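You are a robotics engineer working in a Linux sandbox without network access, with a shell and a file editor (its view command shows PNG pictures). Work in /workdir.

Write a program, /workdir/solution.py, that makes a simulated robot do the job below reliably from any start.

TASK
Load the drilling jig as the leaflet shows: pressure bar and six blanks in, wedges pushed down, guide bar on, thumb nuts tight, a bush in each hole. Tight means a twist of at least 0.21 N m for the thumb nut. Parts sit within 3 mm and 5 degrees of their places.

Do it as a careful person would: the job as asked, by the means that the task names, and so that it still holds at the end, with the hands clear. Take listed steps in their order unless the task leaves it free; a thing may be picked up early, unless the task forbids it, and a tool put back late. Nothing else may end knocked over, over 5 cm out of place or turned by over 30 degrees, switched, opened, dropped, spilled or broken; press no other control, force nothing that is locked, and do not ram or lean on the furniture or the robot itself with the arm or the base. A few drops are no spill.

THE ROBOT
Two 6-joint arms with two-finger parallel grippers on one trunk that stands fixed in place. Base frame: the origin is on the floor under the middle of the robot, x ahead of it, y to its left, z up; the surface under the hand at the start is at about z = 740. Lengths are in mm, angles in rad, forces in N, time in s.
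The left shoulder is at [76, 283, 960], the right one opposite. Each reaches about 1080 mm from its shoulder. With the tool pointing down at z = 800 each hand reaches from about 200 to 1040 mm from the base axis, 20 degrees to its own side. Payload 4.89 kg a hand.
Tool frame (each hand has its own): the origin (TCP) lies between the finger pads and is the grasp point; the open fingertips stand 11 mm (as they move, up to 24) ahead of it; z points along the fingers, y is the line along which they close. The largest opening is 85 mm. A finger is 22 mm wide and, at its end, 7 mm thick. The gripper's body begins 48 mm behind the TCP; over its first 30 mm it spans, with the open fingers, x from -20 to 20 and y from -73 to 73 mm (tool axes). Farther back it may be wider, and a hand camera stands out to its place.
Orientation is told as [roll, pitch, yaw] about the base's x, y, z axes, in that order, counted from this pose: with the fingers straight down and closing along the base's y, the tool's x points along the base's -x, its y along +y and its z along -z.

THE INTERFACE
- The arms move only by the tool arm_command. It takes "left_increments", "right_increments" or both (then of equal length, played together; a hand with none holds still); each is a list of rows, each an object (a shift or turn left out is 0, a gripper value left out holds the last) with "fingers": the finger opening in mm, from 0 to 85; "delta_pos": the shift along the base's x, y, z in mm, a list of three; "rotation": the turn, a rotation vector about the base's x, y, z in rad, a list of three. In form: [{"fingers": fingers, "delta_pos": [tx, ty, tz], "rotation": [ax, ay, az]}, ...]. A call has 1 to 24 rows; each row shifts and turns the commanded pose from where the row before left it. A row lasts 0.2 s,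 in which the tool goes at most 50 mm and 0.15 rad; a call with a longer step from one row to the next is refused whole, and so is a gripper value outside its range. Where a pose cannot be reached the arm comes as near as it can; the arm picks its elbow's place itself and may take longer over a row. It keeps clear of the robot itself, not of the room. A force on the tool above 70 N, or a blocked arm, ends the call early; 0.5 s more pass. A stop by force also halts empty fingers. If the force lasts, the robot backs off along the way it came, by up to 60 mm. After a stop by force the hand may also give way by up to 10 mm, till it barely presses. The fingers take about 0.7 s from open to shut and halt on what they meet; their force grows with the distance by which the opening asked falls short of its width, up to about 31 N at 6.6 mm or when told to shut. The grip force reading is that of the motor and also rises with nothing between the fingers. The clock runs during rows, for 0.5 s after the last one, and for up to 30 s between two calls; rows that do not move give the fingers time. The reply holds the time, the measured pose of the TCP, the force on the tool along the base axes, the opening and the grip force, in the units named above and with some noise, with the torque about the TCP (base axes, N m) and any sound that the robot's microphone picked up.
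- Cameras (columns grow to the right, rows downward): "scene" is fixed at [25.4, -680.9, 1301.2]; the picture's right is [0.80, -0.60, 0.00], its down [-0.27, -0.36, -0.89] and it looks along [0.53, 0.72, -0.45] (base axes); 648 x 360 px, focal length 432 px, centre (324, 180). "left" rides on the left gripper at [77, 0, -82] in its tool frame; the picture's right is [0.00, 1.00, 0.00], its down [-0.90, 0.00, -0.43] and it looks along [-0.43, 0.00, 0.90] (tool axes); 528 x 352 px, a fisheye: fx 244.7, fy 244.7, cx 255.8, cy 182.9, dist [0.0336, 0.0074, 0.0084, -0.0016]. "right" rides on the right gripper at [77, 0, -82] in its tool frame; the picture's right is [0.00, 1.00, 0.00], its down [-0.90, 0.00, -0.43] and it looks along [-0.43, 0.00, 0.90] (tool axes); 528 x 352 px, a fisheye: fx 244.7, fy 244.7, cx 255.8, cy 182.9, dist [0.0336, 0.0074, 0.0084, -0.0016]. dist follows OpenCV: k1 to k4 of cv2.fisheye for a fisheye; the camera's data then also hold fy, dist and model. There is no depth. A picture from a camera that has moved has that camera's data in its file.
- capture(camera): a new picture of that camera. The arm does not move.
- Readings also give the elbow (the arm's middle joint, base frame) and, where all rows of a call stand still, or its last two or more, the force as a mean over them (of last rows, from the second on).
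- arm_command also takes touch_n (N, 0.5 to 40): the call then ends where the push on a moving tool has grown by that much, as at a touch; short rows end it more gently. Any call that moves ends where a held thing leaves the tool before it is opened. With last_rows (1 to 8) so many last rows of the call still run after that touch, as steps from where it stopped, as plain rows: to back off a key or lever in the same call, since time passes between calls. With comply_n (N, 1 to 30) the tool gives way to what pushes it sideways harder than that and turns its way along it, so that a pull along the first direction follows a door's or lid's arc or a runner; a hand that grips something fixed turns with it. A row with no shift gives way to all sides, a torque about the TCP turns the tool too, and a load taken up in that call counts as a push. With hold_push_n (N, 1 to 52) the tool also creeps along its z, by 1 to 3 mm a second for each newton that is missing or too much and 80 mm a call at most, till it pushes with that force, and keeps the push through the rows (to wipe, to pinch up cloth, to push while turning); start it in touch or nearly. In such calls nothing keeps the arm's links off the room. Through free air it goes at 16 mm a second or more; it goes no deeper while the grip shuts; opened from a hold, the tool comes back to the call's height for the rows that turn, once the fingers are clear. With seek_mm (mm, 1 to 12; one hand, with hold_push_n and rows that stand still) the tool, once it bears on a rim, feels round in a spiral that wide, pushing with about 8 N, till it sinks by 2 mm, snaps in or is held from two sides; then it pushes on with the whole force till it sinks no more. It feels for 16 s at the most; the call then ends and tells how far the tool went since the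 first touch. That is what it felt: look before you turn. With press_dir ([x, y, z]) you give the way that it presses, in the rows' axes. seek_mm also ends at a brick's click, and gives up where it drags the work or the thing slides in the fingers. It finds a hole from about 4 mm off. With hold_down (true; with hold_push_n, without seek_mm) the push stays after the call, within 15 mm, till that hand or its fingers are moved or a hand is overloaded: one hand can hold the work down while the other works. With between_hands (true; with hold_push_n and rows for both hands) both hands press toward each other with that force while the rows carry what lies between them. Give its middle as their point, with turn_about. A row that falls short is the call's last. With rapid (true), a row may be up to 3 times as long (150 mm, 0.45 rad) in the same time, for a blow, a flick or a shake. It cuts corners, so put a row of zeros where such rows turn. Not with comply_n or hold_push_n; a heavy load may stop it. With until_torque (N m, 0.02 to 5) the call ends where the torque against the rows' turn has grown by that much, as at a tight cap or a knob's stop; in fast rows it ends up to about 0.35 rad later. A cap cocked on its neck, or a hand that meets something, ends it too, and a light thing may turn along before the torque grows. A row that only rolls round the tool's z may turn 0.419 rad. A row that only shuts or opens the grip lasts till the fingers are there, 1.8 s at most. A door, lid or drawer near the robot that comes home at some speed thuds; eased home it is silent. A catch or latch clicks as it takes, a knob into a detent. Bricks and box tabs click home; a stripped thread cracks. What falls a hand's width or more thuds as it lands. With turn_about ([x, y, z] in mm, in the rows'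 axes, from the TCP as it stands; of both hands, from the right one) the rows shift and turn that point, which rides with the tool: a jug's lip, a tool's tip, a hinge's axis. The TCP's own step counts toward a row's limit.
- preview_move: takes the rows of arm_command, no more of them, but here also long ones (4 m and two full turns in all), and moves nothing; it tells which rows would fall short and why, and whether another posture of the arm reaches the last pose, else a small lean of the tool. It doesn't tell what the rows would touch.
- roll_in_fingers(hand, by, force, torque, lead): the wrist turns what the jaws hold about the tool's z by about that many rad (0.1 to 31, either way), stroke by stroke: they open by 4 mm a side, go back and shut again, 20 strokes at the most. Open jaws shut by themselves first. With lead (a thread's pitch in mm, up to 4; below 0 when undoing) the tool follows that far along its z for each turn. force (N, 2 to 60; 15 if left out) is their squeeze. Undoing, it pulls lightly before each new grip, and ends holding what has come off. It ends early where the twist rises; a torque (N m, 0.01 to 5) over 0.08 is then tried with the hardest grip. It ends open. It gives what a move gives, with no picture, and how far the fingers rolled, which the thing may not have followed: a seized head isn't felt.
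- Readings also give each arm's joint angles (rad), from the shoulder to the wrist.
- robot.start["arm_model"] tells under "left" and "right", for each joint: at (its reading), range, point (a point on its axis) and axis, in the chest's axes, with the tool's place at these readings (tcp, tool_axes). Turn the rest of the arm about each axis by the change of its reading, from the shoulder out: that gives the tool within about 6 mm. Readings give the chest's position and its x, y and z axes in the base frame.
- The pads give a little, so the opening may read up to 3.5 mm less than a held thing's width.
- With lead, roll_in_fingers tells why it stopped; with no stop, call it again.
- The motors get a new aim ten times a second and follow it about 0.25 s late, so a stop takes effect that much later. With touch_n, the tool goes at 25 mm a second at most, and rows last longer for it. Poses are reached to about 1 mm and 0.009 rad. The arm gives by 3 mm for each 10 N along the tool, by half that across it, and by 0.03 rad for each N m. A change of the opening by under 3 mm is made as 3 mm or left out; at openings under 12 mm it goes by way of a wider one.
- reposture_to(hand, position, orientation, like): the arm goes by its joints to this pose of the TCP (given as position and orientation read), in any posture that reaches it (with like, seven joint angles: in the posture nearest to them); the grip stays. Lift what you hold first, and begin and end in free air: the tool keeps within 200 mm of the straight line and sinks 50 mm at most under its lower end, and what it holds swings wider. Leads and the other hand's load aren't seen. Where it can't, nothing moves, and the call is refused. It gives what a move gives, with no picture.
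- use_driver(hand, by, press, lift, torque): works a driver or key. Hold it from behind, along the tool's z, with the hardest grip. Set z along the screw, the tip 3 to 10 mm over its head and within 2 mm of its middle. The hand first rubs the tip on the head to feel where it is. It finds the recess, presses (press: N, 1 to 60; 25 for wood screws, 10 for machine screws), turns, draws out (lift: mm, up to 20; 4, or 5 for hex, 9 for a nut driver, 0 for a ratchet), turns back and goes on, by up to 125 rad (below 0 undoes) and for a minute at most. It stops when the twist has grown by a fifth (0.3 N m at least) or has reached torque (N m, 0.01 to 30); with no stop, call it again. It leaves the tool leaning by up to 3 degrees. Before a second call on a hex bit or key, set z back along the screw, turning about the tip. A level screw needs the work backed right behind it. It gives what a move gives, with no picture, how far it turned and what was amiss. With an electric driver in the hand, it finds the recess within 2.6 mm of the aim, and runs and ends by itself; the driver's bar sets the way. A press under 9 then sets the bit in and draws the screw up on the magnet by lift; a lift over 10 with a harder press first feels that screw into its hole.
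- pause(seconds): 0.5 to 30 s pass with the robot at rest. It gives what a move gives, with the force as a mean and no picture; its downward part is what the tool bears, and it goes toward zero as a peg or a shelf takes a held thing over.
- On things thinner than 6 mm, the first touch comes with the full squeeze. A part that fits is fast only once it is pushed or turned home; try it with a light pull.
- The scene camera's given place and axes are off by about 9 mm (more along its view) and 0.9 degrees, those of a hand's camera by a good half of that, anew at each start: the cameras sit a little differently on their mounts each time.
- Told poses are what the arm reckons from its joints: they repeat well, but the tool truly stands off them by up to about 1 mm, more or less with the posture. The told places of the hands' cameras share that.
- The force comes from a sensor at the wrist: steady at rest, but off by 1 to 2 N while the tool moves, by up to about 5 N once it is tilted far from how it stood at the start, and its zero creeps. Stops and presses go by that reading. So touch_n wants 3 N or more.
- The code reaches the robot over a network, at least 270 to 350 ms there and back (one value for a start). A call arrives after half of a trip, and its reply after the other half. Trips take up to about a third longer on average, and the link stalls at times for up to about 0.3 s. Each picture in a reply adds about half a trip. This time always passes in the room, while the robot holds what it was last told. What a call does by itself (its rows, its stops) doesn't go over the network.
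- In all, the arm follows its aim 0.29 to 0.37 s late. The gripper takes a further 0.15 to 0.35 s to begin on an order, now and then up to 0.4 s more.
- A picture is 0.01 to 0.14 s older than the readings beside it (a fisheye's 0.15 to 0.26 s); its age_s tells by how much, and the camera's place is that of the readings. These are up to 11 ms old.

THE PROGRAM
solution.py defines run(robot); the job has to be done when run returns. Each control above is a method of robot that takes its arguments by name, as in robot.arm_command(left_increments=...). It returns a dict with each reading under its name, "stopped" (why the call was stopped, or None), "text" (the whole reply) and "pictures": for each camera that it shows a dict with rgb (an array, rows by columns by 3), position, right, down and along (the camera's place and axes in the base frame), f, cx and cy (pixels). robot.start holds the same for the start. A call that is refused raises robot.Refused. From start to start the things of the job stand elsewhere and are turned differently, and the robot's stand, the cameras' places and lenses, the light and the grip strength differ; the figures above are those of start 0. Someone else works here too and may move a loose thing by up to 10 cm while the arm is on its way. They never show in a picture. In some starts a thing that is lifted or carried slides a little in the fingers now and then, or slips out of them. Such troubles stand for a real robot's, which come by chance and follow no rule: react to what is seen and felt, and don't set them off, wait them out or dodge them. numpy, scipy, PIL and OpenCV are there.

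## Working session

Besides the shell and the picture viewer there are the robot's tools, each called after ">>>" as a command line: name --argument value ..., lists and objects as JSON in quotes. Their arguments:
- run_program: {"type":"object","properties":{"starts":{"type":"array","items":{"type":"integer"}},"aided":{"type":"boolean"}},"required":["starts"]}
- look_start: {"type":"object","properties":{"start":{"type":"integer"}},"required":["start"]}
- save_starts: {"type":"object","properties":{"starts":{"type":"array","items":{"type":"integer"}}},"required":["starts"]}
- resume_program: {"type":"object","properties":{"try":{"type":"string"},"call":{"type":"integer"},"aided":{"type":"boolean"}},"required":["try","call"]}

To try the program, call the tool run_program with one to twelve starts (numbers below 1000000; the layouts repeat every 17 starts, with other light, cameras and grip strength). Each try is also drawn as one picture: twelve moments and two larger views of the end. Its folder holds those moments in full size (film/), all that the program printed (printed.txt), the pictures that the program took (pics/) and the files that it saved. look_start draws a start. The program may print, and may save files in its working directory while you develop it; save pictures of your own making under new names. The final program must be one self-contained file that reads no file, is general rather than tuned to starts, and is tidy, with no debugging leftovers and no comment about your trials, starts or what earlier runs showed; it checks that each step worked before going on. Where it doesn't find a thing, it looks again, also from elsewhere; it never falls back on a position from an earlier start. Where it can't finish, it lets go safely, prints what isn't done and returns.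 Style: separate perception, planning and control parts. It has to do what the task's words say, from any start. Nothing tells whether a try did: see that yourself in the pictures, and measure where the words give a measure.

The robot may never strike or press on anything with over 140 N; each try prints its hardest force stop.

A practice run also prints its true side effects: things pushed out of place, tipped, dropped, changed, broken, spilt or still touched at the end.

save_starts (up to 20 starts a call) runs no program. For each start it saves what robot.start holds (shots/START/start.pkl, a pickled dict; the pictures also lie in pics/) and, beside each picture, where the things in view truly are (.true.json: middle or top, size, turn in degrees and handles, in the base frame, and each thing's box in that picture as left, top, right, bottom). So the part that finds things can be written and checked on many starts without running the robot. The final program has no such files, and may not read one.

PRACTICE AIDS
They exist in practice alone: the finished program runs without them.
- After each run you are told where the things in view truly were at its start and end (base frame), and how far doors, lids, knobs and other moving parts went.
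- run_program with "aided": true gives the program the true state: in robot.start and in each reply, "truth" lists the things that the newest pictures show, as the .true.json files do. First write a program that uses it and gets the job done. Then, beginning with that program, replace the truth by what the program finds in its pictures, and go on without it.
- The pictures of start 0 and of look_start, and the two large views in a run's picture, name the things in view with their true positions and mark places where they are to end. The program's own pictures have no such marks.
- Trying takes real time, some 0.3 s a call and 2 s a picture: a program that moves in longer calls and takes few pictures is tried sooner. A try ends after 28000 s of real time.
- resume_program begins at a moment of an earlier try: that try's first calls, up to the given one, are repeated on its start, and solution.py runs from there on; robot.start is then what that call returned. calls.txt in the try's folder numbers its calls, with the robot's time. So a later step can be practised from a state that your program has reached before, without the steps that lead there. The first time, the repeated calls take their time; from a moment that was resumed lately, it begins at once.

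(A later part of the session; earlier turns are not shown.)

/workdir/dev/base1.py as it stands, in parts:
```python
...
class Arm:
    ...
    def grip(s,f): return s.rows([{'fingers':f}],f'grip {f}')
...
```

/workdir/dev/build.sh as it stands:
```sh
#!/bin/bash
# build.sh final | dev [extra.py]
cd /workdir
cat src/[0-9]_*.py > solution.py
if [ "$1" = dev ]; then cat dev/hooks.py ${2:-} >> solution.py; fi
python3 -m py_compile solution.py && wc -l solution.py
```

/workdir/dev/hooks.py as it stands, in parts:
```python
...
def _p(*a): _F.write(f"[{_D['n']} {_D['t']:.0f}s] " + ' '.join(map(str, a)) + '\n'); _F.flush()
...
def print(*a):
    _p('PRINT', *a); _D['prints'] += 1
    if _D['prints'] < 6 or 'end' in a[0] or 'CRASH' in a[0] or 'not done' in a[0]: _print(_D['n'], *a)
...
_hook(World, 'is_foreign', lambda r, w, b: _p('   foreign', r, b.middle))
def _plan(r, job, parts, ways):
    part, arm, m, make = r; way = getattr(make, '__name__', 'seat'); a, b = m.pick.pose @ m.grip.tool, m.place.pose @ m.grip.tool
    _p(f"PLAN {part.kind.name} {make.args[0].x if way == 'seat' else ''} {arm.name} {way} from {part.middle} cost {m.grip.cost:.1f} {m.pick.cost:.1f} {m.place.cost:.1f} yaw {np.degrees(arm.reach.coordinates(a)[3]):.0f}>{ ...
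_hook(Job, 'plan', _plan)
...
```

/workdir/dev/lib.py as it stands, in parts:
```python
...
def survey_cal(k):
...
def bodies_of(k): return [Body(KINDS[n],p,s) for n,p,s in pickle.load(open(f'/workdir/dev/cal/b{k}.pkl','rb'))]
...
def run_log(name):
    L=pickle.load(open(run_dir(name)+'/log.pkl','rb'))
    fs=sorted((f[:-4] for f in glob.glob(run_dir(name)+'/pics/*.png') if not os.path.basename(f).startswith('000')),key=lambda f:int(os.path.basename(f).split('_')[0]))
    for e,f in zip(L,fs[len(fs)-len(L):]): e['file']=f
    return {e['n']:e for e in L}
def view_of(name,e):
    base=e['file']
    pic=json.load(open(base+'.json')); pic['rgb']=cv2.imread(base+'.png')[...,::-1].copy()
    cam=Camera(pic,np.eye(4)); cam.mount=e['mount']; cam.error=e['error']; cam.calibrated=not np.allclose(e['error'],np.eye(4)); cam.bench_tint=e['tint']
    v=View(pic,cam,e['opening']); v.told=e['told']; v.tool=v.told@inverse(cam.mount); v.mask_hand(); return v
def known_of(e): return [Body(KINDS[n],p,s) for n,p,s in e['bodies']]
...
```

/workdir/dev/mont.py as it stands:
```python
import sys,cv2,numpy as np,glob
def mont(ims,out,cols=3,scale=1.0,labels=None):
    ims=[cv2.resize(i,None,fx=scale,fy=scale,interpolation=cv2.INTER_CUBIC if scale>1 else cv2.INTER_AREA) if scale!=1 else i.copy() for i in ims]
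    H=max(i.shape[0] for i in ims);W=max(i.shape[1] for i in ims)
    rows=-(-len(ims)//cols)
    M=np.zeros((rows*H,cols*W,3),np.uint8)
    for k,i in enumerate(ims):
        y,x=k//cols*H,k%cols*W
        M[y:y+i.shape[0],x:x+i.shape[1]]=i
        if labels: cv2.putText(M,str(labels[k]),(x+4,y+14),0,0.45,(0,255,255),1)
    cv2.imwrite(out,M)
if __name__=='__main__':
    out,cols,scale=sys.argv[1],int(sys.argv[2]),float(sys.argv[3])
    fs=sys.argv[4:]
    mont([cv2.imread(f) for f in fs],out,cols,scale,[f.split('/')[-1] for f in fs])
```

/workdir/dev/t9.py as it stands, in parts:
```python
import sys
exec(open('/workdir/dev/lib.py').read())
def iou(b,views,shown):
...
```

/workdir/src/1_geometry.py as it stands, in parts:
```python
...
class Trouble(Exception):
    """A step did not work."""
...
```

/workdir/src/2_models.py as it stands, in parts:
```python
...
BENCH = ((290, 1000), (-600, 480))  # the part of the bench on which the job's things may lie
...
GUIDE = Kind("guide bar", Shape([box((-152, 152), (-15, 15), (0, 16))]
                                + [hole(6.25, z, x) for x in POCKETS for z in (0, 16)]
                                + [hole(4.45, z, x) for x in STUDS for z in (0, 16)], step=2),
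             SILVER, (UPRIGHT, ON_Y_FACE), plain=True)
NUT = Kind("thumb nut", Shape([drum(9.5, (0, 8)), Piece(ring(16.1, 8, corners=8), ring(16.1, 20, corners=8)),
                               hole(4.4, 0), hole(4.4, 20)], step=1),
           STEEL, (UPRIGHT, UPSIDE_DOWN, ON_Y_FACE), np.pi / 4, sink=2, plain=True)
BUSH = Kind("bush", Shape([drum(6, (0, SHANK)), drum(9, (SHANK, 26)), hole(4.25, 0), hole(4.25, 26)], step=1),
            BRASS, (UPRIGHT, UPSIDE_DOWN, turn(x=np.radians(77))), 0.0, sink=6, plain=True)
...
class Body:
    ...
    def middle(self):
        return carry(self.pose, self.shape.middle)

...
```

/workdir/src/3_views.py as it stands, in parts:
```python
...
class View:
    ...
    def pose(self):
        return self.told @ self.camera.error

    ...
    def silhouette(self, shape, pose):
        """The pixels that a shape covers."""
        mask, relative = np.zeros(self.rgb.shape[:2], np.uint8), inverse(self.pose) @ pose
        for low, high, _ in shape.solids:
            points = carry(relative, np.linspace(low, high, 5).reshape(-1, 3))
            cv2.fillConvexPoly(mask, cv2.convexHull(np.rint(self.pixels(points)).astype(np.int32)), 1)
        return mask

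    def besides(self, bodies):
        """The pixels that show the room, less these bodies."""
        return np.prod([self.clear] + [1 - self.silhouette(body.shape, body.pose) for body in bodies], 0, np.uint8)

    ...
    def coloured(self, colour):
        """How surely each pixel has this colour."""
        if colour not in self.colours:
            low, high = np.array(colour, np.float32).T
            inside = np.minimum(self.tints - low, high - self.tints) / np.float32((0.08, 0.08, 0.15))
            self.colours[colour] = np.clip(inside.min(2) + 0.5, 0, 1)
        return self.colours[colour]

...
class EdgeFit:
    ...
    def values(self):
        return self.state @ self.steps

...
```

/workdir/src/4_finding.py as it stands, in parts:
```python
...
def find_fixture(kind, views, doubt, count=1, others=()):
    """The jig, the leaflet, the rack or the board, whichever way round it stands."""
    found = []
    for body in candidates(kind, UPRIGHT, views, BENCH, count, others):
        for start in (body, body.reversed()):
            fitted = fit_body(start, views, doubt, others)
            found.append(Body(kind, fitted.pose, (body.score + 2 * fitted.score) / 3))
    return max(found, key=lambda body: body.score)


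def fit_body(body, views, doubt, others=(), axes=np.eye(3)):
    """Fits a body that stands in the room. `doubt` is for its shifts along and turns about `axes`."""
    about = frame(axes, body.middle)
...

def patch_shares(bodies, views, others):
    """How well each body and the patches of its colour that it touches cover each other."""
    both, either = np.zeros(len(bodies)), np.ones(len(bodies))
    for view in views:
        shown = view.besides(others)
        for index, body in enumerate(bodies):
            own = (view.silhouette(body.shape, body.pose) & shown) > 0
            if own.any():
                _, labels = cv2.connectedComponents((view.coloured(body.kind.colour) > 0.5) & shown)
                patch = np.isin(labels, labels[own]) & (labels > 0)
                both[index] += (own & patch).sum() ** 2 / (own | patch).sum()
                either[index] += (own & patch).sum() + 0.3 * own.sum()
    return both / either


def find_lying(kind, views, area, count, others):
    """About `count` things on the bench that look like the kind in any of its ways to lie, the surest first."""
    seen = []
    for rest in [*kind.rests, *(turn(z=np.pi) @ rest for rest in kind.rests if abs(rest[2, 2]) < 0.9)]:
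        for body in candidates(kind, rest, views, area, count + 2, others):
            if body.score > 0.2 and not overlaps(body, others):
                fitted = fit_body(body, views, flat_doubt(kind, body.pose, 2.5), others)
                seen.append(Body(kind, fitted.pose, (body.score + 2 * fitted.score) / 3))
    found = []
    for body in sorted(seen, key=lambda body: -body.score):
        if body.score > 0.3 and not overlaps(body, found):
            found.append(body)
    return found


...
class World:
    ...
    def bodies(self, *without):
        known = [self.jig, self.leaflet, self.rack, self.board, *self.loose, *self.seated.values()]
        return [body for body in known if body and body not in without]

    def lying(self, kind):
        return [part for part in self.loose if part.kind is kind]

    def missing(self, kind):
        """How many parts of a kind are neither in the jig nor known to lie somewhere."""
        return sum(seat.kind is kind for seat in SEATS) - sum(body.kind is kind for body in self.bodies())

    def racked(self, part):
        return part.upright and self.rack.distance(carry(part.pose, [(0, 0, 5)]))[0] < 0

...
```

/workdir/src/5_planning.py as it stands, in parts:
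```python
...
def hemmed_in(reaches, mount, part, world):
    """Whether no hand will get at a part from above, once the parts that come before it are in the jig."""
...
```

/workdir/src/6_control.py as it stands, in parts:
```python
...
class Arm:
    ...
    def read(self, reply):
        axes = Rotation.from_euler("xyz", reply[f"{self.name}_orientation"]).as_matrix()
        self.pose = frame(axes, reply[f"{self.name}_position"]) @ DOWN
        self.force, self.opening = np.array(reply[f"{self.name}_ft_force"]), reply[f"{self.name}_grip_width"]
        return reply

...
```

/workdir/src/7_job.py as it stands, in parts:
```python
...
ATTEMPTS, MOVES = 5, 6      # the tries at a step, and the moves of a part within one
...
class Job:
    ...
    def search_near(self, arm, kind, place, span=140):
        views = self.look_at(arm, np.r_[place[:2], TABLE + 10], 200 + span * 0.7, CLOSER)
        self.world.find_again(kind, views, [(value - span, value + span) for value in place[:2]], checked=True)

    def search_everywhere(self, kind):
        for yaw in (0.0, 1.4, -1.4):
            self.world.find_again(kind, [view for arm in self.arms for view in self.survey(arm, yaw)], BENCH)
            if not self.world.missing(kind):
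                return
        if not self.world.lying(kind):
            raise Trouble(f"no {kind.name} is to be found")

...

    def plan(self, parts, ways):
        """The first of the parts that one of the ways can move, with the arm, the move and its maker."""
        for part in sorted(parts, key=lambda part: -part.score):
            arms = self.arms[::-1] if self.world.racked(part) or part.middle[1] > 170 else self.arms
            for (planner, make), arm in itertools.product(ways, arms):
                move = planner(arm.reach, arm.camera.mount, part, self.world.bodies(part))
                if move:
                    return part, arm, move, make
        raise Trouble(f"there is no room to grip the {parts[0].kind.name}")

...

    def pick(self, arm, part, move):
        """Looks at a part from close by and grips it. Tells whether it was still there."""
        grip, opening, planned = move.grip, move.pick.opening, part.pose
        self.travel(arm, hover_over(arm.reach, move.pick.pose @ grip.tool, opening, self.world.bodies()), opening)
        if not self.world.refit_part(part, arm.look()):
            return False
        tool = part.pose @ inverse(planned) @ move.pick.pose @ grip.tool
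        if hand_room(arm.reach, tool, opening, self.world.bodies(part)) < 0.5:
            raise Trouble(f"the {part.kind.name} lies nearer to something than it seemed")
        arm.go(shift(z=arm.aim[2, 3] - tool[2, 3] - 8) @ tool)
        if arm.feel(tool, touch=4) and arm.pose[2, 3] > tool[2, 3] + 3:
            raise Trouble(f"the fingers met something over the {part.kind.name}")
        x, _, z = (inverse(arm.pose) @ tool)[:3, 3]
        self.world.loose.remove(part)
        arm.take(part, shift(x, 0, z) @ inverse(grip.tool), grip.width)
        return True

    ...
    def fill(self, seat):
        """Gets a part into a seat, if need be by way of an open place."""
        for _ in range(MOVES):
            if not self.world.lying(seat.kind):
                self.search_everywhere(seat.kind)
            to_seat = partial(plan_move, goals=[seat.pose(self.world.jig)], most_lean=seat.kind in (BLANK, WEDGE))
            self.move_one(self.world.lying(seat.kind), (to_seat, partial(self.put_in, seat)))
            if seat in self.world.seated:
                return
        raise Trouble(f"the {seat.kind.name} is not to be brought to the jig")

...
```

```bash
cd /workdir; python3 - <<'E'
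p='src/4_finding.py'; s=open(p).read()
a=s.index('def patch_shares'); b=s.index('def find_lying(')
s=s[:a]+'''def patch_shares(bodies, views, others):
    """How well each body and the patches of its colour that it touches cover each other."""
    shares, weights = np.zeros(len(bodies)), np.ones(len(bodies))
    for view in views:
        shown = view.besides(others)
        for index, body in enumerate(bodies):
            own = (view.silhouette(body.shape, body.pose) & shown) > 0
            if own.any():
                _, labels = cv2.connectedComponents((view.coloured(body.kind.colour) > 0.5) & shown)
                patch = np.isin(labels, labels[own]) & (labels > 0)
                shares[index] += own.sum() * (own & patch).sum() / (own | patch).sum()
                weights[index] += own.sum()
    return shares / weights


'''+s[b:]
s=s.replace('''(body.score + 2 * fitted.score) / 3))
    found = []
    for body in sorted(seen''','''(body.score + 2 * fitted.score) / 3))
    if kind is BUSH:  # the ends of wooden slats have much its colour and width
        for body, share in zip(seen, patch_shares(seen, views, others)):
            body.score *= min(share / 0.65, 1)
    found = []
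    for body in sorted(seen''')
open(p,'w').write(s)
E
cat > /tmp/t.py <<'E'
exec(open('/workdir/dev/lib.py').read())
_ps=patch_shares
def patch_shares(b,v,o):
    r=_ps(b,v,o)
    for x,s in zip(b,r):
        if np.linalg.norm(x.middle[:2]-(697,-85))<15: print('   ',round(x.score,2),round(s,2),x.middle,x.pose[:3,2])
    return r
for name in ('032_start44','025_start44'):
    L=run_log(name); last=[e for e in L.values() if e['state']['fix']['rack']][0]
    V=[view_of(name,dict(e,error=last['state']['arms'][e['hand']]['camera']['error'])) for e in L.values() if not e['state']['fix']['rack']]
    B=[b for b in known_of(last) if b.kind is not BUSH]
    t=time.process_time(); f=find_lying(BUSH,V,BENCH,6,B); print([(round(b.score,2),b.middle[:2].round(),b.pose[:3,2]) for b in f],time.process_time()-t)
V,jig,T=survey_cal(10); print([(round(b.score,2),b.middle[:2].round()) for b in find_lying(BUSH,V,BENCH,6,[b for b in bodies_of(10) if b.kind is not BUSH])])
E
python3 /tmp/t.py
```

```text
    0.31 0.59 [697.55 -83.5  753.01] [0. 0. 1.]
    0.36 0.55 [699.68 -80.45 753.01] [ 0. -0. -1.]
    0.49 0.86 [695.35 -84.21 748.72] [ 0.97 -0.05  0.22]
    0.44 0.6 [695.57 -87.7  748.72] [-0.97  0.11  0.22]
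[(0.76, array([708.,  29.]), array([0., 0., 1.])), (0.68, array([ 645., -187.]), array([0., 0., 1.])), (0.65, array([ 717., -186.]), array([0., 0., 1.])), (0.59, array([ 814., -162.]), array([0., 0., 1.])), (0.57, array([ 810., -335.]), array([0., 0., 1.])), (0.49, array([695., -84.]), array([ 0.97, -0.05,  0.22]))] 18.974473711
    0.32 0.58 [697.64 -83.26 753.01] [0. 0. 1.]
    0.35 0.57 [699.73 -80.65 753.01] [ 0. -0. -1.]
    0.48 0.87 [695.27 -84.49 748.72] [ 0.97 -0.04  0.22]
    0.41 0.63 [695.32 -86.29 748.72] [-0.93  0.28  0.22]
[(0.76, array([707.,  29.]), array([0., 0., 1.])), (0.69, array([ 645., -187.]), array([0., 0., 1.])), (0.65, array([ 717., -186.]), array([0., 0., 1.])), (0.6, array([ 814., -162.]), array([0., 0., 1.])), (0.57, array([ 810., -335.]), array([0., 0., 1.])), (0.48, array([695., -84.]), array([ 0.97, -0.04,  0.22]))] 18.415988599000002
    0.33 0.51 [703.5  -89.28 748.72] [ 0.97 -0.04  0.22]
    0.37 0.43 [703.64 -91.34 748.72] [-0.96 -0.17  0.22]
[(0.7, array([ 653., -188.])), (0.66, array([716.,  28.])), (0.65, array([ 726., -187.])), (0.6, array([ 819., -336.])), (0.59, array([ 823., -163.]))]
```

```bash
cd /workdir; python3 - <<'E'
p='src/4_finding.py'; s=open(p).read()
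s=s.replace("min(share / 0.65, 1)","min(share / 0.7, 1)")
open(p,'w').write(s)
p='src/7_job.py'; s=open(p).read()
a=s.index('    def plan(self'); b=s.index('    def pick(self')
s=s[:a]+'''    def arms_for(self, part):
        return self.arms[::-1] if self.world.racked(part) or part.middle[1] > 170 else self.arms

    def plan(self, parts, ways):
        """The first of the parts that one of the ways can move, with the arm, the move and its maker."""
        for part in sorted(parts, key=lambda part: -part.score):
            for (planner, make), arm in itertools.product(ways, self.arms_for(part)):
                move = planner(arm.reach, arm.camera.mount, part, self.world.bodies(part))
                if move:
                    return part, arm, move, make
        return None

    def move_one(self, parts, *ways):
        """Moves one of the parts in one of the ways, or else into the open. Tells whether there was room to.

        If it is gone, or if it is not yet sure how one of them lies, it looks for that instead.
        """
        for part in parts:
            if not (part.upright or part.checked):
                self.search_near(self.arms_for(part)[0], part.kind, part.middle, 30)
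                return True
        planned = self.plan(parts, (*ways, (plan_setting_down, self.put_aside), (plan_drag, self.drag)))
        if not planned:
            return False
        part, arm, move, make = planned
        if self.pick(arm, part, move):
            make(arm, move)
        else:
            self.world.loose.remove(part)
            self.search_near(arm, part.kind, part.middle)
        return True

    def clear_round_jig(self):
        """Brings into the open what the loaded jig would leave no room to grip."""
        reaches = [arm.reach for arm in self.arms]
        for kind in (GUIDE, NUT, BUSH):
            if self.world.missing(kind):
                self.search_everywhere(kind)
            for _ in range(2 * MOVES):
                if not self.move_one([part for part in self.world.lying(kind)
                                      if hemmed_in(reaches, self.right.camera.mount, part, self.world)]):
                    break

'''+s[b:]
s=s.replace('''            self.move_one(self.world.lying(seat.kind), (to_seat, partial(self.put_in, seat)))
''','''            if not self.move_one(self.world.lying(seat.kind), (to_seat, partial(self.put_in, seat))):
                raise Trouble(f"there is no room to grip the {seat.kind.name}")
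''')
open(p,'w').write(s)
p='dev/hooks.py'; s=open(p).read()
s=s.replace("def _plan(r, job, parts, ways):\n","def _plan(r, job, parts, ways):\n    if not r: return parts and _p('NOPLAN', [(b.kind.name, b.middle) for b in parts])\n")
open(p,'w').write(s)
E
dev/build.sh dev
```

```text
1819 solution.py
```

>>> run_program --starts '[61,62,48,49,50,51,54,55]' --aided true

```text
start 61: the program ran to its end; ended at 1180 s after 340 calls; force stops 0; side effects: dj bush4 is still touched; picture: runs/044_start61/film.png
truly, at the start (base frame, mm): pressure bar middle [537.0, 10.0, 765.0], turned -90.0 degrees; guide bar middle [463.0, -41.0, 748.0], turned -88.0 degrees; slat blank middle [493.0, 293.0, 806.0], turned -91.0 degrees; slat blank middle [541.0, 291.0, 806.0], turned -91.0 degrees; slat blank middle [589.0, 290.0, 806.0], turned -91.0 degrees; slat blank middle [637.0, 289.0, 806.0], turned -91.0 degrees; slat blank middle [587.0, 234.0, 806.0], turned -91.0 degrees; slat blank middle [635.0, 233.0, 806.0], turned -91.0 degrees; clamping wedge middle [491.0, 237.0, 786.0], turned -91.0 degrees; clamping wedge middle [539.0, 235.0, 786.0], turned -91.0 degrees; drill bush middle [645.0, -188.0, 753.0], turned -32.0 degrees; drill bush middle [810.0, -335.0, 753.0], turned -68.0 degrees; drill bush middle [815.0, -162.0, 753.0], turned 162.0 degrees; drill bush middle [708.0, 29.0, 753.0], turned -37.0 degrees; drill bush middle [718.0, -187.0, 753.0], turned -160.0 degrees; thumb nut middle [469.0, -404.0, 750.0], turned 64.0 degrees
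truly, at the end (base frame, mm): pressure bar middle [617.0, 20.0, 785.0], turned -90.0 degrees; guide bar middle [638.0, 20.0, 888.0], turned -90.0 degrees; slat blank middle [638.0, -31.0, 820.0], turned -90.0 degrees; slat blank middle [638.0, 71.0, 820.0], turned -90.0 degrees; slat blank middle [638.0, 37.0, 820.0], turned -90.0 degrees; slat blank middle [638.0, 105.0, 820.0], turned -90.0 degrees; slat blank middle [638.0, 3.0, 820.0], turned -90.0 degrees; slat blank middle [638.0, -65.0, 820.0], turned -90.0 degrees; clamping wedge middle [603.0, -31.0, 806.0], turned -90.0 degrees; clamping wedge middle [603.0, 71.0, 806.0], turned -90.0 degrees; drill bush middle [645.0, -188.0, 753.0], turned -32.0 degrees; drill bush middle [810.0, -335.0, 753.0], turned -68.0 degrees; drill bush middle [815.0, -162.0, 753.0], turned 162.0 degrees; drill bush middle [400.0, -320.0, 795.0], turned 36.0 degrees; drill bush middle [638.0, 105.0, 894.0], turned -45.0 degrees; drill bush middle [718.0, -187.0, 753.0], turned -160.0 degrees
313 trouble: the right arm did not arrive: None
316 trouble: the right arm did not arrive: None
319 trouble: the right arm did not arrive: None
322 trouble: the right arm did not arrive: None
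325 trouble: the right arm did not arrive: None
340 not done: bush in place, bush in place, bush in place, bush in place, bush in place, last look, hands clear
340 end; cpu 96 seated 13

start 62: the program ran to its end; ended at 1206 s after 348 calls; force stops 0; side effects: none; picture: runs/044_start62/film.png
truly, at the start (base frame, mm): pressure bar middle [452.0, 140.0, 765.0], turned -70.0 degrees; guide bar middle [678.0, -190.0, 748.0], turned 0.0 degrees; slat blank middle [619.0, 286.0, 806.0], turned -79.0 degrees; slat blank middle [666.0, 295.0, 806.0], turned -79.0 degrees; slat blank middle [713.0, 304.0, 806.0], turned -79.0 degrees; slat blank middle [761.0, 313.0, 806.0], turned -79.0 degrees; slat blank middle [724.0, 249.0, 806.0], turned -79.0 degrees; slat blank middle [771.0, 258.0, 806.0], turned -79.0 degrees; clamping wedge middle [630.0, 231.0, 786.0], turned -79.0 degrees; clamping wedge middle [677.0, 240.0, 786.0], turned -79.0 degrees; drill bush middle [569.0, -433.0, 753.0], turned 49.0 degrees; drill bush middle [445.0, -267.0, 753.0], turned 5.0 degrees; drill bush middle [477.0, -90.0, 753.0], turned -61.0 degrees; drill bush middle [809.0, -127.0, 753.0], turned 29.0 degrees; drill bush middle [535.0, -302.0, 753.0], turned 131.0 degrees; drill bush middle [403.0, -172.0, 753.0], turned -19.0 degrees
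truly, at the end (base frame, mm): pressure bar middle [667.0, 19.0, 785.0], turned -90.0 degrees; guide bar middle [688.0, 19.0, 888.0], turned 90.0 degrees; slat blank middle [688.0, -65.0, 820.0], turned -90.0 degrees; slat blank middle [688.0, 37.0, 820.0], turned -90.0 degrees; slat blank middle [688.0, 71.0, 820.0], turned -90.0 degrees; slat blank middle [688.0, 3.0, 820.0], turned -90.0 degrees; slat blank middle [688.0, -31.0, 820.0], turned -90.0 degrees; slat blank middle [688.0, 105.0, 820.0], turned -90.0 degrees; clamping wedge middle [653.0, -31.0, 806.0], turned -90.0 degrees; clamping wedge middle [653.0, 71.0, 806.0], turned -90.0 degrees; drill bush middle [688.0, 105.0, 894.0], turned 59.0 degrees; drill bush middle [688.0, 71.0, 894.0], turned 56.0 degrees; drill bush middle [688.0, 37.0, 894.0], turned -36.0 degrees; drill bush middle [688.0, -66.0, 894.0], turned 39.0 degrees; drill bush middle [688.0, 3.0, 894.0], turned -150.0 degrees; drill bush middle [689.0, -31.0, 894.0], turned 40.0 degrees
348 end; cpu 91 seated 18

start 48: the program ran to its end; ended at 1282 s after 363 calls; force stops 0; side effects: none; picture: runs/044_start48/film.png
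truly, at the start (base frame, mm): pressure bar middle [488.0, 12.0, 765.0], turned 130.0 degrees; guide bar middle [626.0, -246.0, 748.0], turned 4.0 degrees; slat blank middle [415.0, 217.0, 806.0], turned -84.0 degrees; slat blank middle [463.0, 222.0, 806.0], turned -84.0 degrees; slat blank middle [511.0, 227.0, 806.0], turned -84.0 degrees; slat blank middle [559.0, 232.0, 806.0], turned -84.0 degrees; slat blank middle [517.0, 172.0, 806.0], turned -84.0 degrees; slat blank middle [565.0, 177.0, 806.0], turned -84.0 degrees; clamping wedge middle [421.0, 161.0, 786.0], turned -84.0 degrees; clamping wedge middle [469.0, 166.0, 786.0], turned -84.0 degrees; drill bush middle [838.0, -299.0, 753.0], turned -2.0 degrees; drill bush middle [535.0, -136.0, 753.0], turned -3.0 degrees; drill bush middle [547.0, -396.0, 753.0], turned 19.0 degrees; drill bush middle [772.0, -426.0, 753.0], turned -46.0 degrees; drill bush middle [748.0, -111.0, 753.0], turned 92.0 degrees; drill bush middle [409.0, -174.0, 753.0], turned 179.0 degrees
truly, at the end (base frame, mm): pressure bar middle [617.0, -30.0, 785.0], turned 90.0 degrees; guide bar middle [639.0, -30.0, 888.0], turned 90.0 degrees; slat blank middle [638.0, -47.0, 820.0], turned -90.0 degrees; slat blank middle [638.0, -81.0, 820.0], turned -90.0 degrees; slat blank middle [638.0, 21.0, 820.0], turned -90.0 degrees; slat blank middle [638.0, -13.0, 820.0], turned -90.0 degrees; slat blank middle [638.0, 55.0, 820.0], turned -90.0 degrees; slat blank middle [638.0, -115.0, 820.0], turned -90.0 degrees; clamping wedge middle [603.0, -82.0, 806.0], turned -90.0 degrees; clamping wedge middle [603.0, 21.0, 806.0], turned -90.0 degrees; drill bush middle [639.0, -81.0, 894.0], turned -49.0 degrees; drill bush middle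 [639.0, 55.0, 894.0], turned -32.0 degrees; drill bush middle [639.0, -47.0, 894.0], turned 137.0 degrees; drill bush middle [639.0, -115.0, 894.0], turned -36.0 degrees; drill bush middle [639.0, 20.0, 894.0], turned 121.0 degrees; drill bush middle [639.0, -13.0, 894.0], turned -151.0 degrees
363 end; cpu 94 seated 18

start 49: the program ran to its end; ended at 1291 s after 377 calls; force stops 0; side effects: none; picture: runs/044_start49/film.png
truly, at the start (base frame, mm): pressure bar middle [557.0, 49.0, 765.0], turned -77.0 degrees; guide bar middle [442.0, -24.0, 748.0], turned -91.0 degrees; slat blank middle [644.0, 337.0, 806.0], turned -108.0 degrees; slat blank middle [690.0, 322.0, 806.0], turned -108.0 degrees; slat blank middle [735.0, 307.0, 806.0], turned -108.0 degrees; slat blank middle [781.0, 292.0, 806.0], turned -108.0 degrees; slat blank middle [718.0, 253.0, 806.0], turned -108.0 degrees; slat blank middle [763.0, 239.0, 806.0], turned -108.0 degrees; clamping wedge middle [627.0, 283.0, 786.0], turned -108.0 degrees; clamping wedge middle [672.0, 268.0, 786.0], turned -108.0 degrees; drill bush middle [781.0, 31.0, 753.0], turned 169.0 degrees; drill bush middle [739.0, -209.0, 753.0], turned -14.0 degrees; drill bush middle [456.0, -348.0, 753.0], turned 82.0 degrees; drill bush middle [574.0, -271.0, 753.0], turned -2.0 degrees; drill bush middle [811.0, -89.0, 753.0], turned 160.0 degrees; drill bush middle [538.0, -242.0, 753.0], turned -172.0 degrees
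truly, at the end (base frame, mm): pressure bar middle [667.0, 20.0, 785.0], turned -90.0 degrees; guide bar middle [688.0, 21.0, 888.0], turned -90.0 degrees; slat blank middle [688.0, 3.0, 820.0], turned -90.0 degrees; slat blank middle [688.0, 105.0, 820.0], turned -90.0 degrees; slat blank middle [688.0, 37.0, 820.0], turned -90.0 degrees; slat blank middle [688.0, -31.0, 820.0], turned -90.0 degrees; slat blank middle [688.0, -65.0, 820.0], turned -90.0 degrees; slat blank middle [688.0, 71.0, 820.0], turned -90.0 degrees; clamping wedge middle [653.0, -31.0, 806.0], turned -90.0 degrees; clamping wedge middle [653.0, 71.0, 806.0], turned -90.0 degrees; drill bush middle [688.0, 105.0, 894.0], turned 138.0 degrees; drill bush middle [688.0, -31.0, 894.0], turned -44.0 degrees; drill bush middle [687.0, -64.0, 894.0], turned 142.0 degrees; drill bush middle [688.0, 4.0, 894.0], turned 48.0 degrees; drill bush middle [688.0, 38.0, 894.0], turned 147.0 degrees; drill bush middle [688.0, 71.0, 894.0], turned -125.0 degrees
377 end; cpu 100 seated 18

start 50: the program ran to its end; ended at 753 s after 290 calls; force stops 2, the hardest at 110 N; side effects: none; picture: runs/044_start50/film.png
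truly, at the start (base frame, mm): pressure bar middle [405.0, 60.0, 765.0], turned 8.0 degrees; guide bar middle [619.0, -150.0, 748.0], turned 2.0 degrees; slat blank middle [503.0, 335.0, 806.0], turned -81.0 degrees; slat blank middle [550.0, 342.0, 806.0], turned -81.0 degrees; slat blank middle [598.0, 350.0, 806.0], turned -81.0 degrees; slat blank middle [645.0, 357.0, 806.0], turned -81.0 degrees; slat blank middle [606.0, 294.0, 806.0], turned -81.0 degrees; slat blank middle [654.0, 302.0, 806.0], turned -81.0 degrees; clamping wedge middle [511.0, 279.0, 786.0], turned -81.0 degrees; clamping wedge middle [559.0, 287.0, 786.0], turned -81.0 degrees; drill bush middle [600.0, -323.0, 753.0], turned 177.0 degrees; drill bush middle [542.0, -240.0, 753.0], turned -57.0 degrees; drill bush middle [763.0, 71.0, 753.0], turned -116.0 degrees; drill bush middle [406.0, -44.0, 753.0], turned 160.0 degrees; drill bush middle [578.0, -360.0, 753.0], turned 112.0 degrees; drill bush middle [758.0, -305.0, 753.0], turned -21.0 degrees
truly, at the end (base frame, mm): pressure bar middle [617.0, 69.0, 785.0], turned 90.0 degrees; guide bar middle [638.0, 70.0, 888.0], turned 90.0 degrees; slat blank middle [638.0, -15.0, 820.0], turned -90.0 degrees; slat blank middle [638.0, 87.0, 820.0], turned -90.0 degrees; slat blank middle [638.0, 155.0, 820.0], turned -90.0 degrees; slat blank middle [638.0, 121.0, 820.0], turned -90.0 degrees; slat blank middle [638.0, 19.0, 820.0], turned -90.0 degrees; slat blank middle [638.0, 53.0, 820.0], turned -90.0 degrees; clamping wedge middle [603.0, 19.0, 806.0], turned -90.0 degrees; clamping wedge middle [603.0, 121.0, 806.0], turned -90.0 degrees; drill bush middle [600.0, -323.0, 753.0], turned 177.0 degrees; drill bush middle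 [542.0, -240.0, 753.0], turned -57.0 degrees; drill bush middle [763.0, 71.0, 753.0], turned -116.0 degrees; drill bush middle [406.0, -44.0, 753.0], turned 160.0 degrees; drill bush middle [578.0, -360.0, 753.0], turned 112.0 degrees; drill bush middle [758.0, -305.0, 753.0], turned -21.0 degrees
213 trouble: the right arm did not arrive: stopped in row 6 (right hand): the held thing left the tool; the commanded pose is now the measured one
225 trouble: the fingers met something over the guide bar
261 trouble: the right arm did not arrive: None
262 trouble: the right arm did not arrive: stopped in row 4 (right hand): the force on the tool passed its limit at 110 N (the readings are from after the stop); the commanded pose is now the measured one
263 trouble: the right arm did not arrive: stopped in row 4 (right hand): the force on the tool passed its limit at 80 N (the readings are from after the stop); the commanded pose is now the measured one
290 not done: thumb nut in place, thumb nut in place, bush in place, bush in place, bush in place, bush in place, bush in place, bush in place, last look
290 end; cpu 88 seated 10

start 51: the program ran to its end; ended at 1278 s after 363 calls; force stops 0; side effects: none; picture: runs/044_start51/film.png
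truly, at the start (base frame, mm): pressure bar middle [468.0, 87.0, 765.0], turned 129.0 degrees; guide bar middle [622.0, -196.0, 748.0], turned -4.0 degrees; slat blank middle [474.0, 284.0, 806.0], turned -88.0 degrees; slat blank middle [522.0, 286.0, 806.0], turned -88.0 degrees; slat blank middle [570.0, 288.0, 806.0], turned -88.0 degrees; slat blank middle [618.0, 290.0, 806.0], turned -88.0 degrees; slat blank middle [572.0, 232.0, 806.0], turned -88.0 degrees; slat blank middle [620.0, 234.0, 806.0], turned -88.0 degrees; clamping wedge middle [476.0, 228.0, 786.0], turned -88.0 degrees; clamping wedge middle [524.0, 230.0, 786.0], turned -88.0 degrees; drill bush middle [439.0, -156.0, 753.0], turned 138.0 degrees; drill bush middle [489.0, -317.0, 753.0], turned -161.0 degrees; drill bush middle [448.0, -48.0, 753.0], turned -61.0 degrees; drill bush middle [471.0, -99.0, 753.0], turned -25.0 degrees; drill bush middle [722.0, 66.0, 753.0], turned -86.0 degrees; drill bush middle [762.0, -309.0, 753.0], turned -112.0 degrees
truly, at the end (base frame, mm): pressure bar middle [617.0, 19.0, 785.0], turned 90.0 degrees; guide bar middle [639.0, 20.0, 888.0], turned 90.0 degrees; slat blank middle [638.0, -65.0, 820.0], turned -90.0 degrees; slat blank middle [638.0, 37.0, 820.0], turned -90.0 degrees; slat blank middle [638.0, 71.0, 820.0], turned -90.0 degrees; slat blank middle [638.0, 105.0, 820.0], turned -90.0 degrees; slat blank middle [638.0, 3.0, 820.0], turned -90.0 degrees; slat blank middle [638.0, -31.0, 820.0], turned -90.0 degrees; clamping wedge middle [603.0, -31.0, 806.0], turned -90.0 degrees; clamping wedge middle [603.0, 71.0, 806.0], turned -90.0 degrees; drill bush middle [639.0, 3.0, 894.0], turned -133.0 degrees; drill bush middle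 [639.0, -31.0, 894.0], turned -122.0 degrees; drill bush middle [639.0, 37.0, 894.0], turned -41.0 degrees; drill bush middle [639.0, 105.0, 894.0], turned -34.0 degrees; drill bush middle [639.0, 71.0, 894.0], turned 135.0 degrees; drill bush middle [639.0, -65.0, 894.0], turned -62.0 degrees
363 end; cpu 96 seated 18

start 54: the program ran to its end; ended at 1237 s after 357 calls; force stops 0; side effects: none; picture: runs/044_start54/film.png
truly, at the start (base frame, mm): pressure bar middle [473.0, -11.0, 765.0], turned -89.0 degrees; guide bar middle [623.0, -198.0, 748.0], turned -1.0 degrees; slat blank middle [440.0, 230.0, 806.0], turned -68.0 degrees; slat blank middle [485.0, 249.0, 806.0], turned -68.0 degrees; slat blank middle [529.0, 267.0, 806.0], turned -68.0 degrees; slat blank middle [573.0, 285.0, 806.0], turned -68.0 degrees; slat blank middle [550.0, 215.0, 806.0], turned -68.0 degrees; slat blank middle [595.0, 233.0, 806.0], turned -68.0 degrees; clamping wedge middle [461.0, 179.0, 786.0], turned -68.0 degrees; clamping wedge middle [506.0, 197.0, 786.0], turned -68.0 degrees; drill bush middle [550.0, -333.0, 753.0], turned 105.0 degrees; drill bush middle [446.0, -310.0, 753.0], turned -7.0 degrees; drill bush middle [385.0, -202.0, 753.0], turned -1.0 degrees; drill bush middle [894.0, -354.0, 753.0], turned 4.0 degrees; drill bush middle [769.0, -147.0, 753.0], turned -76.0 degrees; drill bush middle [428.0, -86.0, 753.0], turned -123.0 degrees
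truly, at the end (base frame, mm): pressure bar middle [617.0, 20.0, 785.0], turned -90.0 degrees; guide bar middle [638.0, 19.0, 888.0], turned 90.0 degrees; slat blank middle [638.0, -65.0, 820.0], turned -90.0 degrees; slat blank middle [638.0, -31.0, 820.0], turned -90.0 degrees; slat blank middle [638.0, 71.0, 820.0], turned -90.0 degrees; slat blank middle [638.0, 105.0, 820.0], turned -90.0 degrees; slat blank middle [638.0, 37.0, 820.0], turned -90.0 degrees; slat blank middle [638.0, 3.0, 820.0], turned -90.0 degrees; clamping wedge middle [603.0, -31.0, 806.0], turned -90.0 degrees; clamping wedge middle [603.0, 71.0, 806.0], turned -90.0 degrees; drill bush middle [638.0, 71.0, 894.0], turned 143.0 degrees; drill bush middle [638.0, -32.0, 894.0], turned 43.0 degrees; drill bush middle [638.0, 105.0, 894.0], turned 48.0 degrees; drill bush middle [638.0, -65.0, 894.0], turned 55.0 degrees; drill bush middle [637.0, 37.0, 894.0], turned -37.0 degrees; drill bush middle [638.0, 3.0, 894.0], turned -45.0 degrees
357 end; cpu 96 seated 18

start 55: the program ran to its end; ended at 1305 s after 401 calls; force stops 0; side effects: none; picture: runs/044_start55/film.png
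truly, at the start (base frame, mm): pressure bar middle [437.0, -106.0, 765.0], turned 178.0 degrees; guide bar middle [628.0, -240.0, 748.0], turned 0.0 degrees; slat blank middle [430.0, 261.0, 806.0], turned -85.0 degrees; slat blank middle [478.0, 264.0, 806.0], turned -85.0 degrees; slat blank middle [526.0, 268.0, 806.0], turned -85.0 degrees; slat blank middle [574.0, 272.0, 806.0], turned -85.0 degrees; slat blank middle [530.0, 213.0, 806.0], turned -85.0 degrees; slat blank middle [578.0, 216.0, 806.0], turned -85.0 degrees; clamping wedge middle [435.0, 205.0, 786.0], turned -85.0 degrees; clamping wedge middle [482.0, 209.0, 786.0], turned -85.0 degrees; drill bush middle [888.0, -325.0, 753.0], turned -24.0 degrees; drill bush middle [776.0, -189.0, 753.0], turned 153.0 degrees; drill bush middle [733.0, -149.0, 753.0], turned 138.0 degrees; drill bush middle [570.0, -404.0, 753.0], turned 79.0 degrees; drill bush middle [716.0, -22.0, 753.0], turned 136.0 degrees; drill bush middle [343.0, -254.0, 753.0], turned -73.0 degrees
truly, at the end (base frame, mm): pressure bar middle [617.0, -30.0, 785.0], turned -90.0 degrees; guide bar middle [639.0, -31.0, 888.0], turned 90.0 degrees; slat blank middle [638.0, -115.0, 820.0], turned -90.0 degrees; slat blank middle [638.0, -81.0, 820.0], turned -90.0 degrees; slat blank middle [638.0, -13.0, 820.0], turned -90.0 degrees; slat blank middle [638.0, 55.0, 820.0], turned -90.0 degrees; slat blank middle [638.0, 21.0, 820.0], turned -90.0 degrees; slat blank middle [638.0, -47.0, 820.0], turned -90.0 degrees; clamping wedge middle [603.0, 20.0, 806.0], turned -90.0 degrees; clamping wedge middle [603.0, -81.0, 806.0], turned -90.0 degrees; drill bush middle [639.0, -116.0, 894.0], turned 26.0 degrees; drill bush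 middle [639.0, 20.0, 894.0], turned -148.0 degrees; drill bush middle [639.0, -82.0, 898.0], turned -173.0 degrees; drill bush middle [639.0, -48.0, 894.0], turned 138.0 degrees; drill bush middle [639.0, 55.0, 894.0], turned 152.0 degrees; drill bush middle [639.0, -14.0, 894.0], turned -33.0 degrees
50 trouble: the right arm did not arrive: stopped in row 4 (right hand): the held thing left the tool; the commanded pose is now the measured one
401 end; cpu 103 seated 18
```

```bash
cd /workdir; sed -n '/PLAN guide/,$p' runs/044_start50/log.txt | cut -c1-230 | head -70
```

```text
[206 535s] PLAN guide bar 0 right seat from [ 619.  -149.7  748. ] cost 1.4 0.5 0.4 yaw 2>90 slant 0>0 open 44 40
[209 543s]    fit1 guide bar 0.98 d[-0.   0.3  0. ] r[0. 0. 0.] err[-0.1  0.6  0. ] tilt0
[211 548s]    feel False rest[0.3 0.1 0.6] rot[0.3 0.2 0.1] F[ 0.  -0.2  0.2] w44.4
[213 552s]    ! arm_command stopped in row 6 (right hand): the held thing left the tool; the commanded pose is now the measured one []
[213 552s] PRINT trouble: the right arm did not arrive: stopped in row 6 (right hand): the held thing left the tool; the commanded pose is now the measured one
[221 569s] found guide bar 0.84[ 619. -153.]z1
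[221 569s]    foreign False [ 619.1 -153.1  748. ]
[221 569s] PLAN guide bar 0 right seat from [ 619.1 -153.1  748. ] cost 0.0 1.0 0.4 yaw 3>90 slant 0>0 open 40 40
[223 576s]    fit1 guide bar 0.98 d[0.3 0.1 0. ] r[ 0.  0. -0.] err[0.4 1.  0. ] tilt0
[225 582s]    feel True rest[-0.1 -0.5 12.1] rot[0.1 0.1 0. ] F[-0.2 -0.2  0.2] w39.6
[225 582s] PRINT trouble: the fingers met something over the guide bar
[225 582s] PLAN guide bar 0 right seat from [ 619.4 -153.   748. ] cost 0.0 0.9 0.4 yaw 3>90 slant 0>0 open 40 40
[228 586s]    fit1 guide bar 0.08 d[ 0.6 -6.2  0. ] r[0.  0.  0.4] err[ 92.  -23.2   0. ] tilt0
[235 603s] found guide bar 0.81[ 528. -135.]z1
[235 603s]    foreign False [ 528.1 -134.9  748. ]
[235 603s] PLAN guide bar 0 right seat from [ 528.1 -134.9  748. ] cost 0.0 0.1 0.3 yaw 4>90 slant 0>0 open 44 40
[237 610s]    fit1 guide bar 0.98 d[0.2 0.  0. ] r[ 0.  0. -0.] err[0.3 1.1 0. ] tilt0
[239 615s]    feel False rest[-0.8  0.  -0.1] rot[ 0.   0.  -0.2] F[-0.3 -0.4  0.1] w43.5
[243 624s]    held guide bar 0.89 w30.0 F[-0.5 -0.3 -3.4] T[  7. -10.   2.]  err[0.5 0.5 0.5] tilt0
[243 624s]    jig 0.42 [637.9  70.7 740. ] -90.1
[245 633s]    rub [638.3  70.7 885.6] -90.0 F[-0.2 -0.7 -3.2] T[12. -5.  0.]
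[246 635s]    feel False rest[-0.4  0.1  3.1] rot[ 0.  -0.2  0. ] F[-1.7 -0.9  3.6] w30.0
[249 640s]    fit1 guide bar 0.97 d[-0.6  0.4  0. ] r[-0.  0. -0.] err[-0.5  1.2  0.4] tilt0
[249 640s]    fit1 guide bar 0.97 d[-0.   0.1 -0.1] r[-0.   0.3  0. ] err[-0.5  1.3  0.3] tilt0
[249 640s] PLAN thumb nut -135.1 right seat from [ 403.5 -194.2  750. ] cost 0.0 0.1 0.2 yaw 17>45 slant 0>0 open 43.7 39.7
[251 644s]    fit1 thumb nut 0.85 d[-0.2  0.   0. ] r[0.  0.  1.3] 
[253 650s]    feel False rest[ 0.1  0.2 -0.3] rot[0.2 0.1 0.2] F[-0.4 -0.5 -0.1] w43.5
[257 659s]    held thumb nut 0.67 w29.5 F[-0.4 -0.9  0.3] T[15. -8.  0.]  
[257 659s]    fit1 guide bar 0.86 d[ 0.3 -0.1 -0.2] r[-0.  0. -0.] err[-0.2  1.2  0.2] tilt0
[259 664s]    feel True rest[-0.1 -1.  10.8] rot[ 0.   0.1 -0.1] F[-2.9 -5.   0. ] w29.5
[260 681s]    ! arm_command None ['the right tool went since the first touch: [0.2, 0.2, -1.0]']
[260 681s]    seek False [637.7 205.2 902.9] F[-14.6 -17.4   8.2]
[261 684s] PRINT trouble: the right arm did not arrive: None
[262 685s]    ! arm_command stopped in row 4 (right hand): the force on the tool passed its limit at 110 N (the readings are from after the stop); the commanded pose is now the measured one ['stops so far: 1, the hardest at 110 N'
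[262 685s] PRINT trouble: the right arm did not arrive: stopped in row 4 (right hand): the force on the tool passed its limit at 110 N (the readings are from after the stop); the commanded pose is now the measured one
[263 687s]    ! arm_command stopped in row 4 (right hand): the force on the tool passed its limit at 80 N (the readings are from after the stop); the commanded pose is now the measured one ['stops so far: 2, the hardest at 110 N']
[263 687s] PRINT trouble: the right arm did not arrive: stopped in row 4 (right hand): the force on the tool passed its limit at 80 N (the readings are from after the stop); the commanded pose is now the measured one
[264 689s]    ! arm_command stopped in row 5 (right hand): the held thing left the tool; the commanded pose is now the measured one ['stops so far: 2, the hardest at 110 N']
[264 689s] PRINT trouble: the right arm did not arrive: stopped in row 5 (right hand): the held thing left the tool; the commanded pose is now the measured one
[265 691s]    ! arm_command None ['stops so far: 2, the hardest at 110 N']
[266 693s]    ! arm_command None ['stops so far: 2, the hardest at 110 N']
[267 696s]    ! arm_command None ['stops so far: 2, the hardest at 110 N']
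[269 701s]    ! arm_command None ['stops so far: 2, the hardest at 110 N']
[271 705s]    ! arm_command None ['stops so far: 2, the hardest at 110 N']
[272 705s] found thumb nut 
[272 705s] PLAN thumb nut -135.1 right seat from [ 685.4 -331.5  750. ] cost 0.0 0.1 0.2 yaw -7>-0 slant 0>0 open 43.7 39.7
[273 712s]    ! arm_command None ['stops so far: 2, the hardest at 110 N']
[274 712s]    fit1 thumb nut 0.83 d[0.4 0.3 0. ] r[ 0.   0.  -3.4] 
[275 714s]    ! arm_command None ['stops so far: 2, the hardest at 110 N']
[276 717s]    ! arm_command None ['stops so far: 2, the hardest at 110 N']
[276 717s]    feel False rest[-0.4  0.5  0.1] rot[ 0.1 -0.   0.1] F[-0.5 -0.5  0. ] w44.0
[277 719s]    ! arm_command None ['stops so far: 2, the hardest at 110 N']
[278 722s]    ! arm_command None ['stops so far: 2, the hardest at 110 N']
[279 728s]    ! arm_command None ['stops so far: 2, the hardest at 110 N']
[280 728s]    held thumb nut 0.61 w29.5 F[-2.3 -1.7 10. ] T[-2. -1.  0.]  
[280 728s]    fit1 guide bar 0.77 d[ 0.6 -0.1  0.1] r[ 0. -0.  0.] err[0.4 1.1 0.3] tilt0
[281 730s]    ! arm_command None ['stops so far: 2, the hardest at 110 N']
[281 730s] PRINT trouble: the right arm did not arrive: None
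[282 736s]    ! arm_command None ['stops so far: 2, the hardest at 110 N']
[282 736s] PRINT trouble: the right arm did not arrive: None
[283 738s]    ! arm_command None ['stops so far: 2, the hardest at 110 N']
[284 738s]    held thumb nut 0.47 w29.3 F[-0.4 -0.9 -0.9] T[12. -7. -1.] SLID d[  0.    0.  -10.1] r[0. 0. 0.] 
[285 741s]    ! arm_command None ['stops so far: 2, the hardest at 110 N']
[286 743s]    ! arm_command stopped in row 7 (right hand): the force on the tool changed by as much as was asked; the commanded pose now lies on the row's line, as far along as the tool got ['stops so far: 2, the hardest at 110 N'
[286 743s]    feel True rest[ 0.5 -0.1  8.6] rot[0. 0. 0.] F[-0.5 -0.6  0.9] w29.3
[287 745s]    ! arm_command None ['stops so far: 2, the hardest at 110 N']
[288 748s]    ! arm_command None ['stops so far: 2, the hardest at 110 N']
[289 751s]    ! arm_command None ['stops so far: 2, the hardest at 110 N']
[290 752s]    ! arm_command None ['stops so far: 2, the hardest at 110 N']
[290 752s] PRINT not done: thumb nut in place, thumb nut in place, bush in place, bush in place, bush in place, bush in place, bush in place, bush in place, last look
```

```bash
cd /workdir; grep -n "PLAN bush\|NOPLAN" runs/044_start61/log.txt | cut -c1-200; sed -n '/^\[30[0-9]/,/^\[32[0-9]/p' runs/044_start61/log.txt | cut -c1-200 | head -30; echo; grep -A14 "PLAN bush 51" runs/044_start55/log.txt | cut -c1-200; grep "fit3 bush" runs/044_start55/log.txt
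```

```text
14:[48 132s] PLAN bush  right put_aside from [708.   29.6 753. ] cost 0.0 0.1 0.1 yaw 0>0 slant 0>0 open 32 28
19:[60 161s] PLAN bush  right put_aside from [696.9 -83.4 748.7] cost 1.1 0.2 0.1 yaw -5>-0 slant 10>0 open 32 28
148:[287 1078s] PLAN bush -85 right seat from [ 620. -480.  753.] cost 0.0 0.1 0.3 yaw -20>-0 slant 0>0 open 32 28
159:[304 1122s] PLAN bush  right put_aside from [ 400.  -320.   748.7] cost 0.7 0.5 0.2 yaw -0>-20 slant 51>26 open 32 28
[300 1116s]    rub [638.2 105.5 887.5] 151.4 F[-0.4 -3.8  3.5] T[-30.  -6.   2.]
[301 1118s]    feel True rest[0.1 0.  3.5] rot[0. 0. 0.] F[-0.5  0.8  2.3] w18.0
[304 1122s]    fit1 guide bar 0.77 d[ 0.2 -0.3 -0.1] r[ 0.  0. -0.] err[0.6 0.8 0.3] tilt0
[304 1122s]    fit1 bush 0.75 d[-0.3  0.2  0.1] r[-0.  0. -0.] err[ 0.5  1.  -0.1] tilt0
[304 1122s] PLAN bush  right put_aside from [ 400.  -320.   748.7] cost 0.7 0.5 0.2 yaw -0>-20 slant 51>26 open 32 28
[306 1129s]    fit1 bush 0.62 d[0.4 5.1 0. ] r[0.  7.1 1.6] err[0.4 1.1 0.7] tilt77
[308 1134s]    feel False rest[-0.6 -0.5 -0.3] rot[ 0.1 -0.1  0.1] F[1.1 3.2 1.2] w31.6
[312 1144s]    held bush 0.54 w17.7 F[-2.4  1.3  0.4] T[-18. -23.  -3.]  err[0.  0.5 0.2] tilt2
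[313 1145s] PRINT trouble: the right arm did not arrive: None
[315 1147s]    held bush 0.55 w17.7 F[-2.2  1.1  0.4] T[-14. -20.  -1.]  err[-0.4  0.5  1.3] tilt2
[316 1149s] PRINT trouble: the right arm did not arrive: None
[318 1151s]    held bush 0.54 w17.7 F[-2.   0.6  0.2] T[ -9. -20.   0.]  err[-0.   0.8  1.1] tilt2
[319 1153s] PRINT trouble: the right arm did not arrive: None
[321 1155s]    held bush 0.54 w17.7 F[-2.6  0.9  0.4] T[-12. -26.   0.]  err[-0.3  0.4  1. ] tilt2

[364 1218s] PLAN bush 51 right seat from [ 420. -220.  753.] cost 0.0 0.1 0.4 yaw 10>50 slant 0>0 open 32 28
[366 1224s]    fit1 bush 0.75 d[ 0.7 -0.6  0. ] r[0. 0. 0.] err[-0.3  0.4  0. ] tilt0
[368 1228s]    feel False rest[ 0.3  0.2 -0.1] rot[ 0.2  0.  -0.1] F[-0.3  1.   1. ] w32.4
[372 1237s]    held bush 0.55 w18.0 F[-0.5  1.1  0.6] T[-12.  -4.   0.]  err[ 0.1 -0.1  0. ] tilt1
[372 1237s]    fit1 guide bar 0.87 d[ 0.5 -0.2  0.3] r[-0. -0.  0.] err[-0.   0.4 -0.5] tilt0
[374 1241s]    feel True rest[-0.  -0.  16.2] rot[ 0.1 -0.2 -0. ] F[-1.   0.6  1.1] w18.0
[375 1246s]    rub [639.  -81.7 889.2] -101.2 F[-4.1  2.3  2.3] T[-1. 12. -1.]
[376 1252s]    rub [639.4 -81.3 885.5] -135.3 F[-1.9  1.2  3.4] T[-8. -4. 12.]
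[377 1253s]    feel True rest[0.  0.  8.5] rot[ 0.  0. -0.] F[-0.9  1.2  1.4] w17.6
[380 1257s]    fit1 guide bar 0.83 d[-0.  -0.2 -0.1] r[-0. -0.  0.] err[-0.   0.1 -0.6] tilt0
[380 1257s]    fit1 bush 0.83 d[1.4 0.7 0.5] r[-0.1 -0.1 -0. ] err[ 1.4  0.8 -4.5] tilt1
[380 1257s] PLAN bush 85 right seat from [ 887.6 -325.1  753. ] cost 0.0 0.1 0.4 yaw -0>50 slant 0>0 open 32 28
[382 1262s]    fit1 bush 0.76 d[0.5 0.4 0. ] r[0. 0. 0.] err[0.1 0.3 0. ] tilt0
[384 1266s]    feel False rest[ 0.4 -0.5  0.6] rot[ 0.1 -0.4 -0.4] F[-0.6  0.9  1.2] w31.6
[388 1275s]    held bush 0.59 w18.0 F[-0.3  0.9  0.4] T[-8.  1. -1.]  err[ 0.   0.3 -0.3] tilt0
[399 1297s]    fit3 bush 0.85 d[-0.5  0.3  0.8] r[-0.1 -0.1  0. ] err[-0.8 -0.4 -0.2] tilt0
[399 1297s]    fit3 bush 0.86 d[ 0.1 -0.3  0.9] r[-0.1 -0.  -0. ] err[-0.2 -0.  -0.1] tilt0
[399 1297s]    fit3 bush 0.85 d[ 0.1 -0.2  0.8] r[-0.2  0.   0. ] err[-0.1  0.  -0.2] tilt0
[399 1297s]    fit3 bush 0.85 d[-0.1 -0.   0.9] r[-0.2  0.   0. ] err[-0.2  0.2 -0.1] tilt0
[399 1297s]    fit3 bush 0.68 d[ 2.4 -0.2  1.2] r[-0.3  0.  -0. ] err[ 2.3  0.  -3.8] tilt1
[399 1297s]    fit3 bush 0.84 d[-0.  -0.   0.8] r[-0.1  0.1  0. ] err[-0.1  0.2 -0.2] tilt0
```

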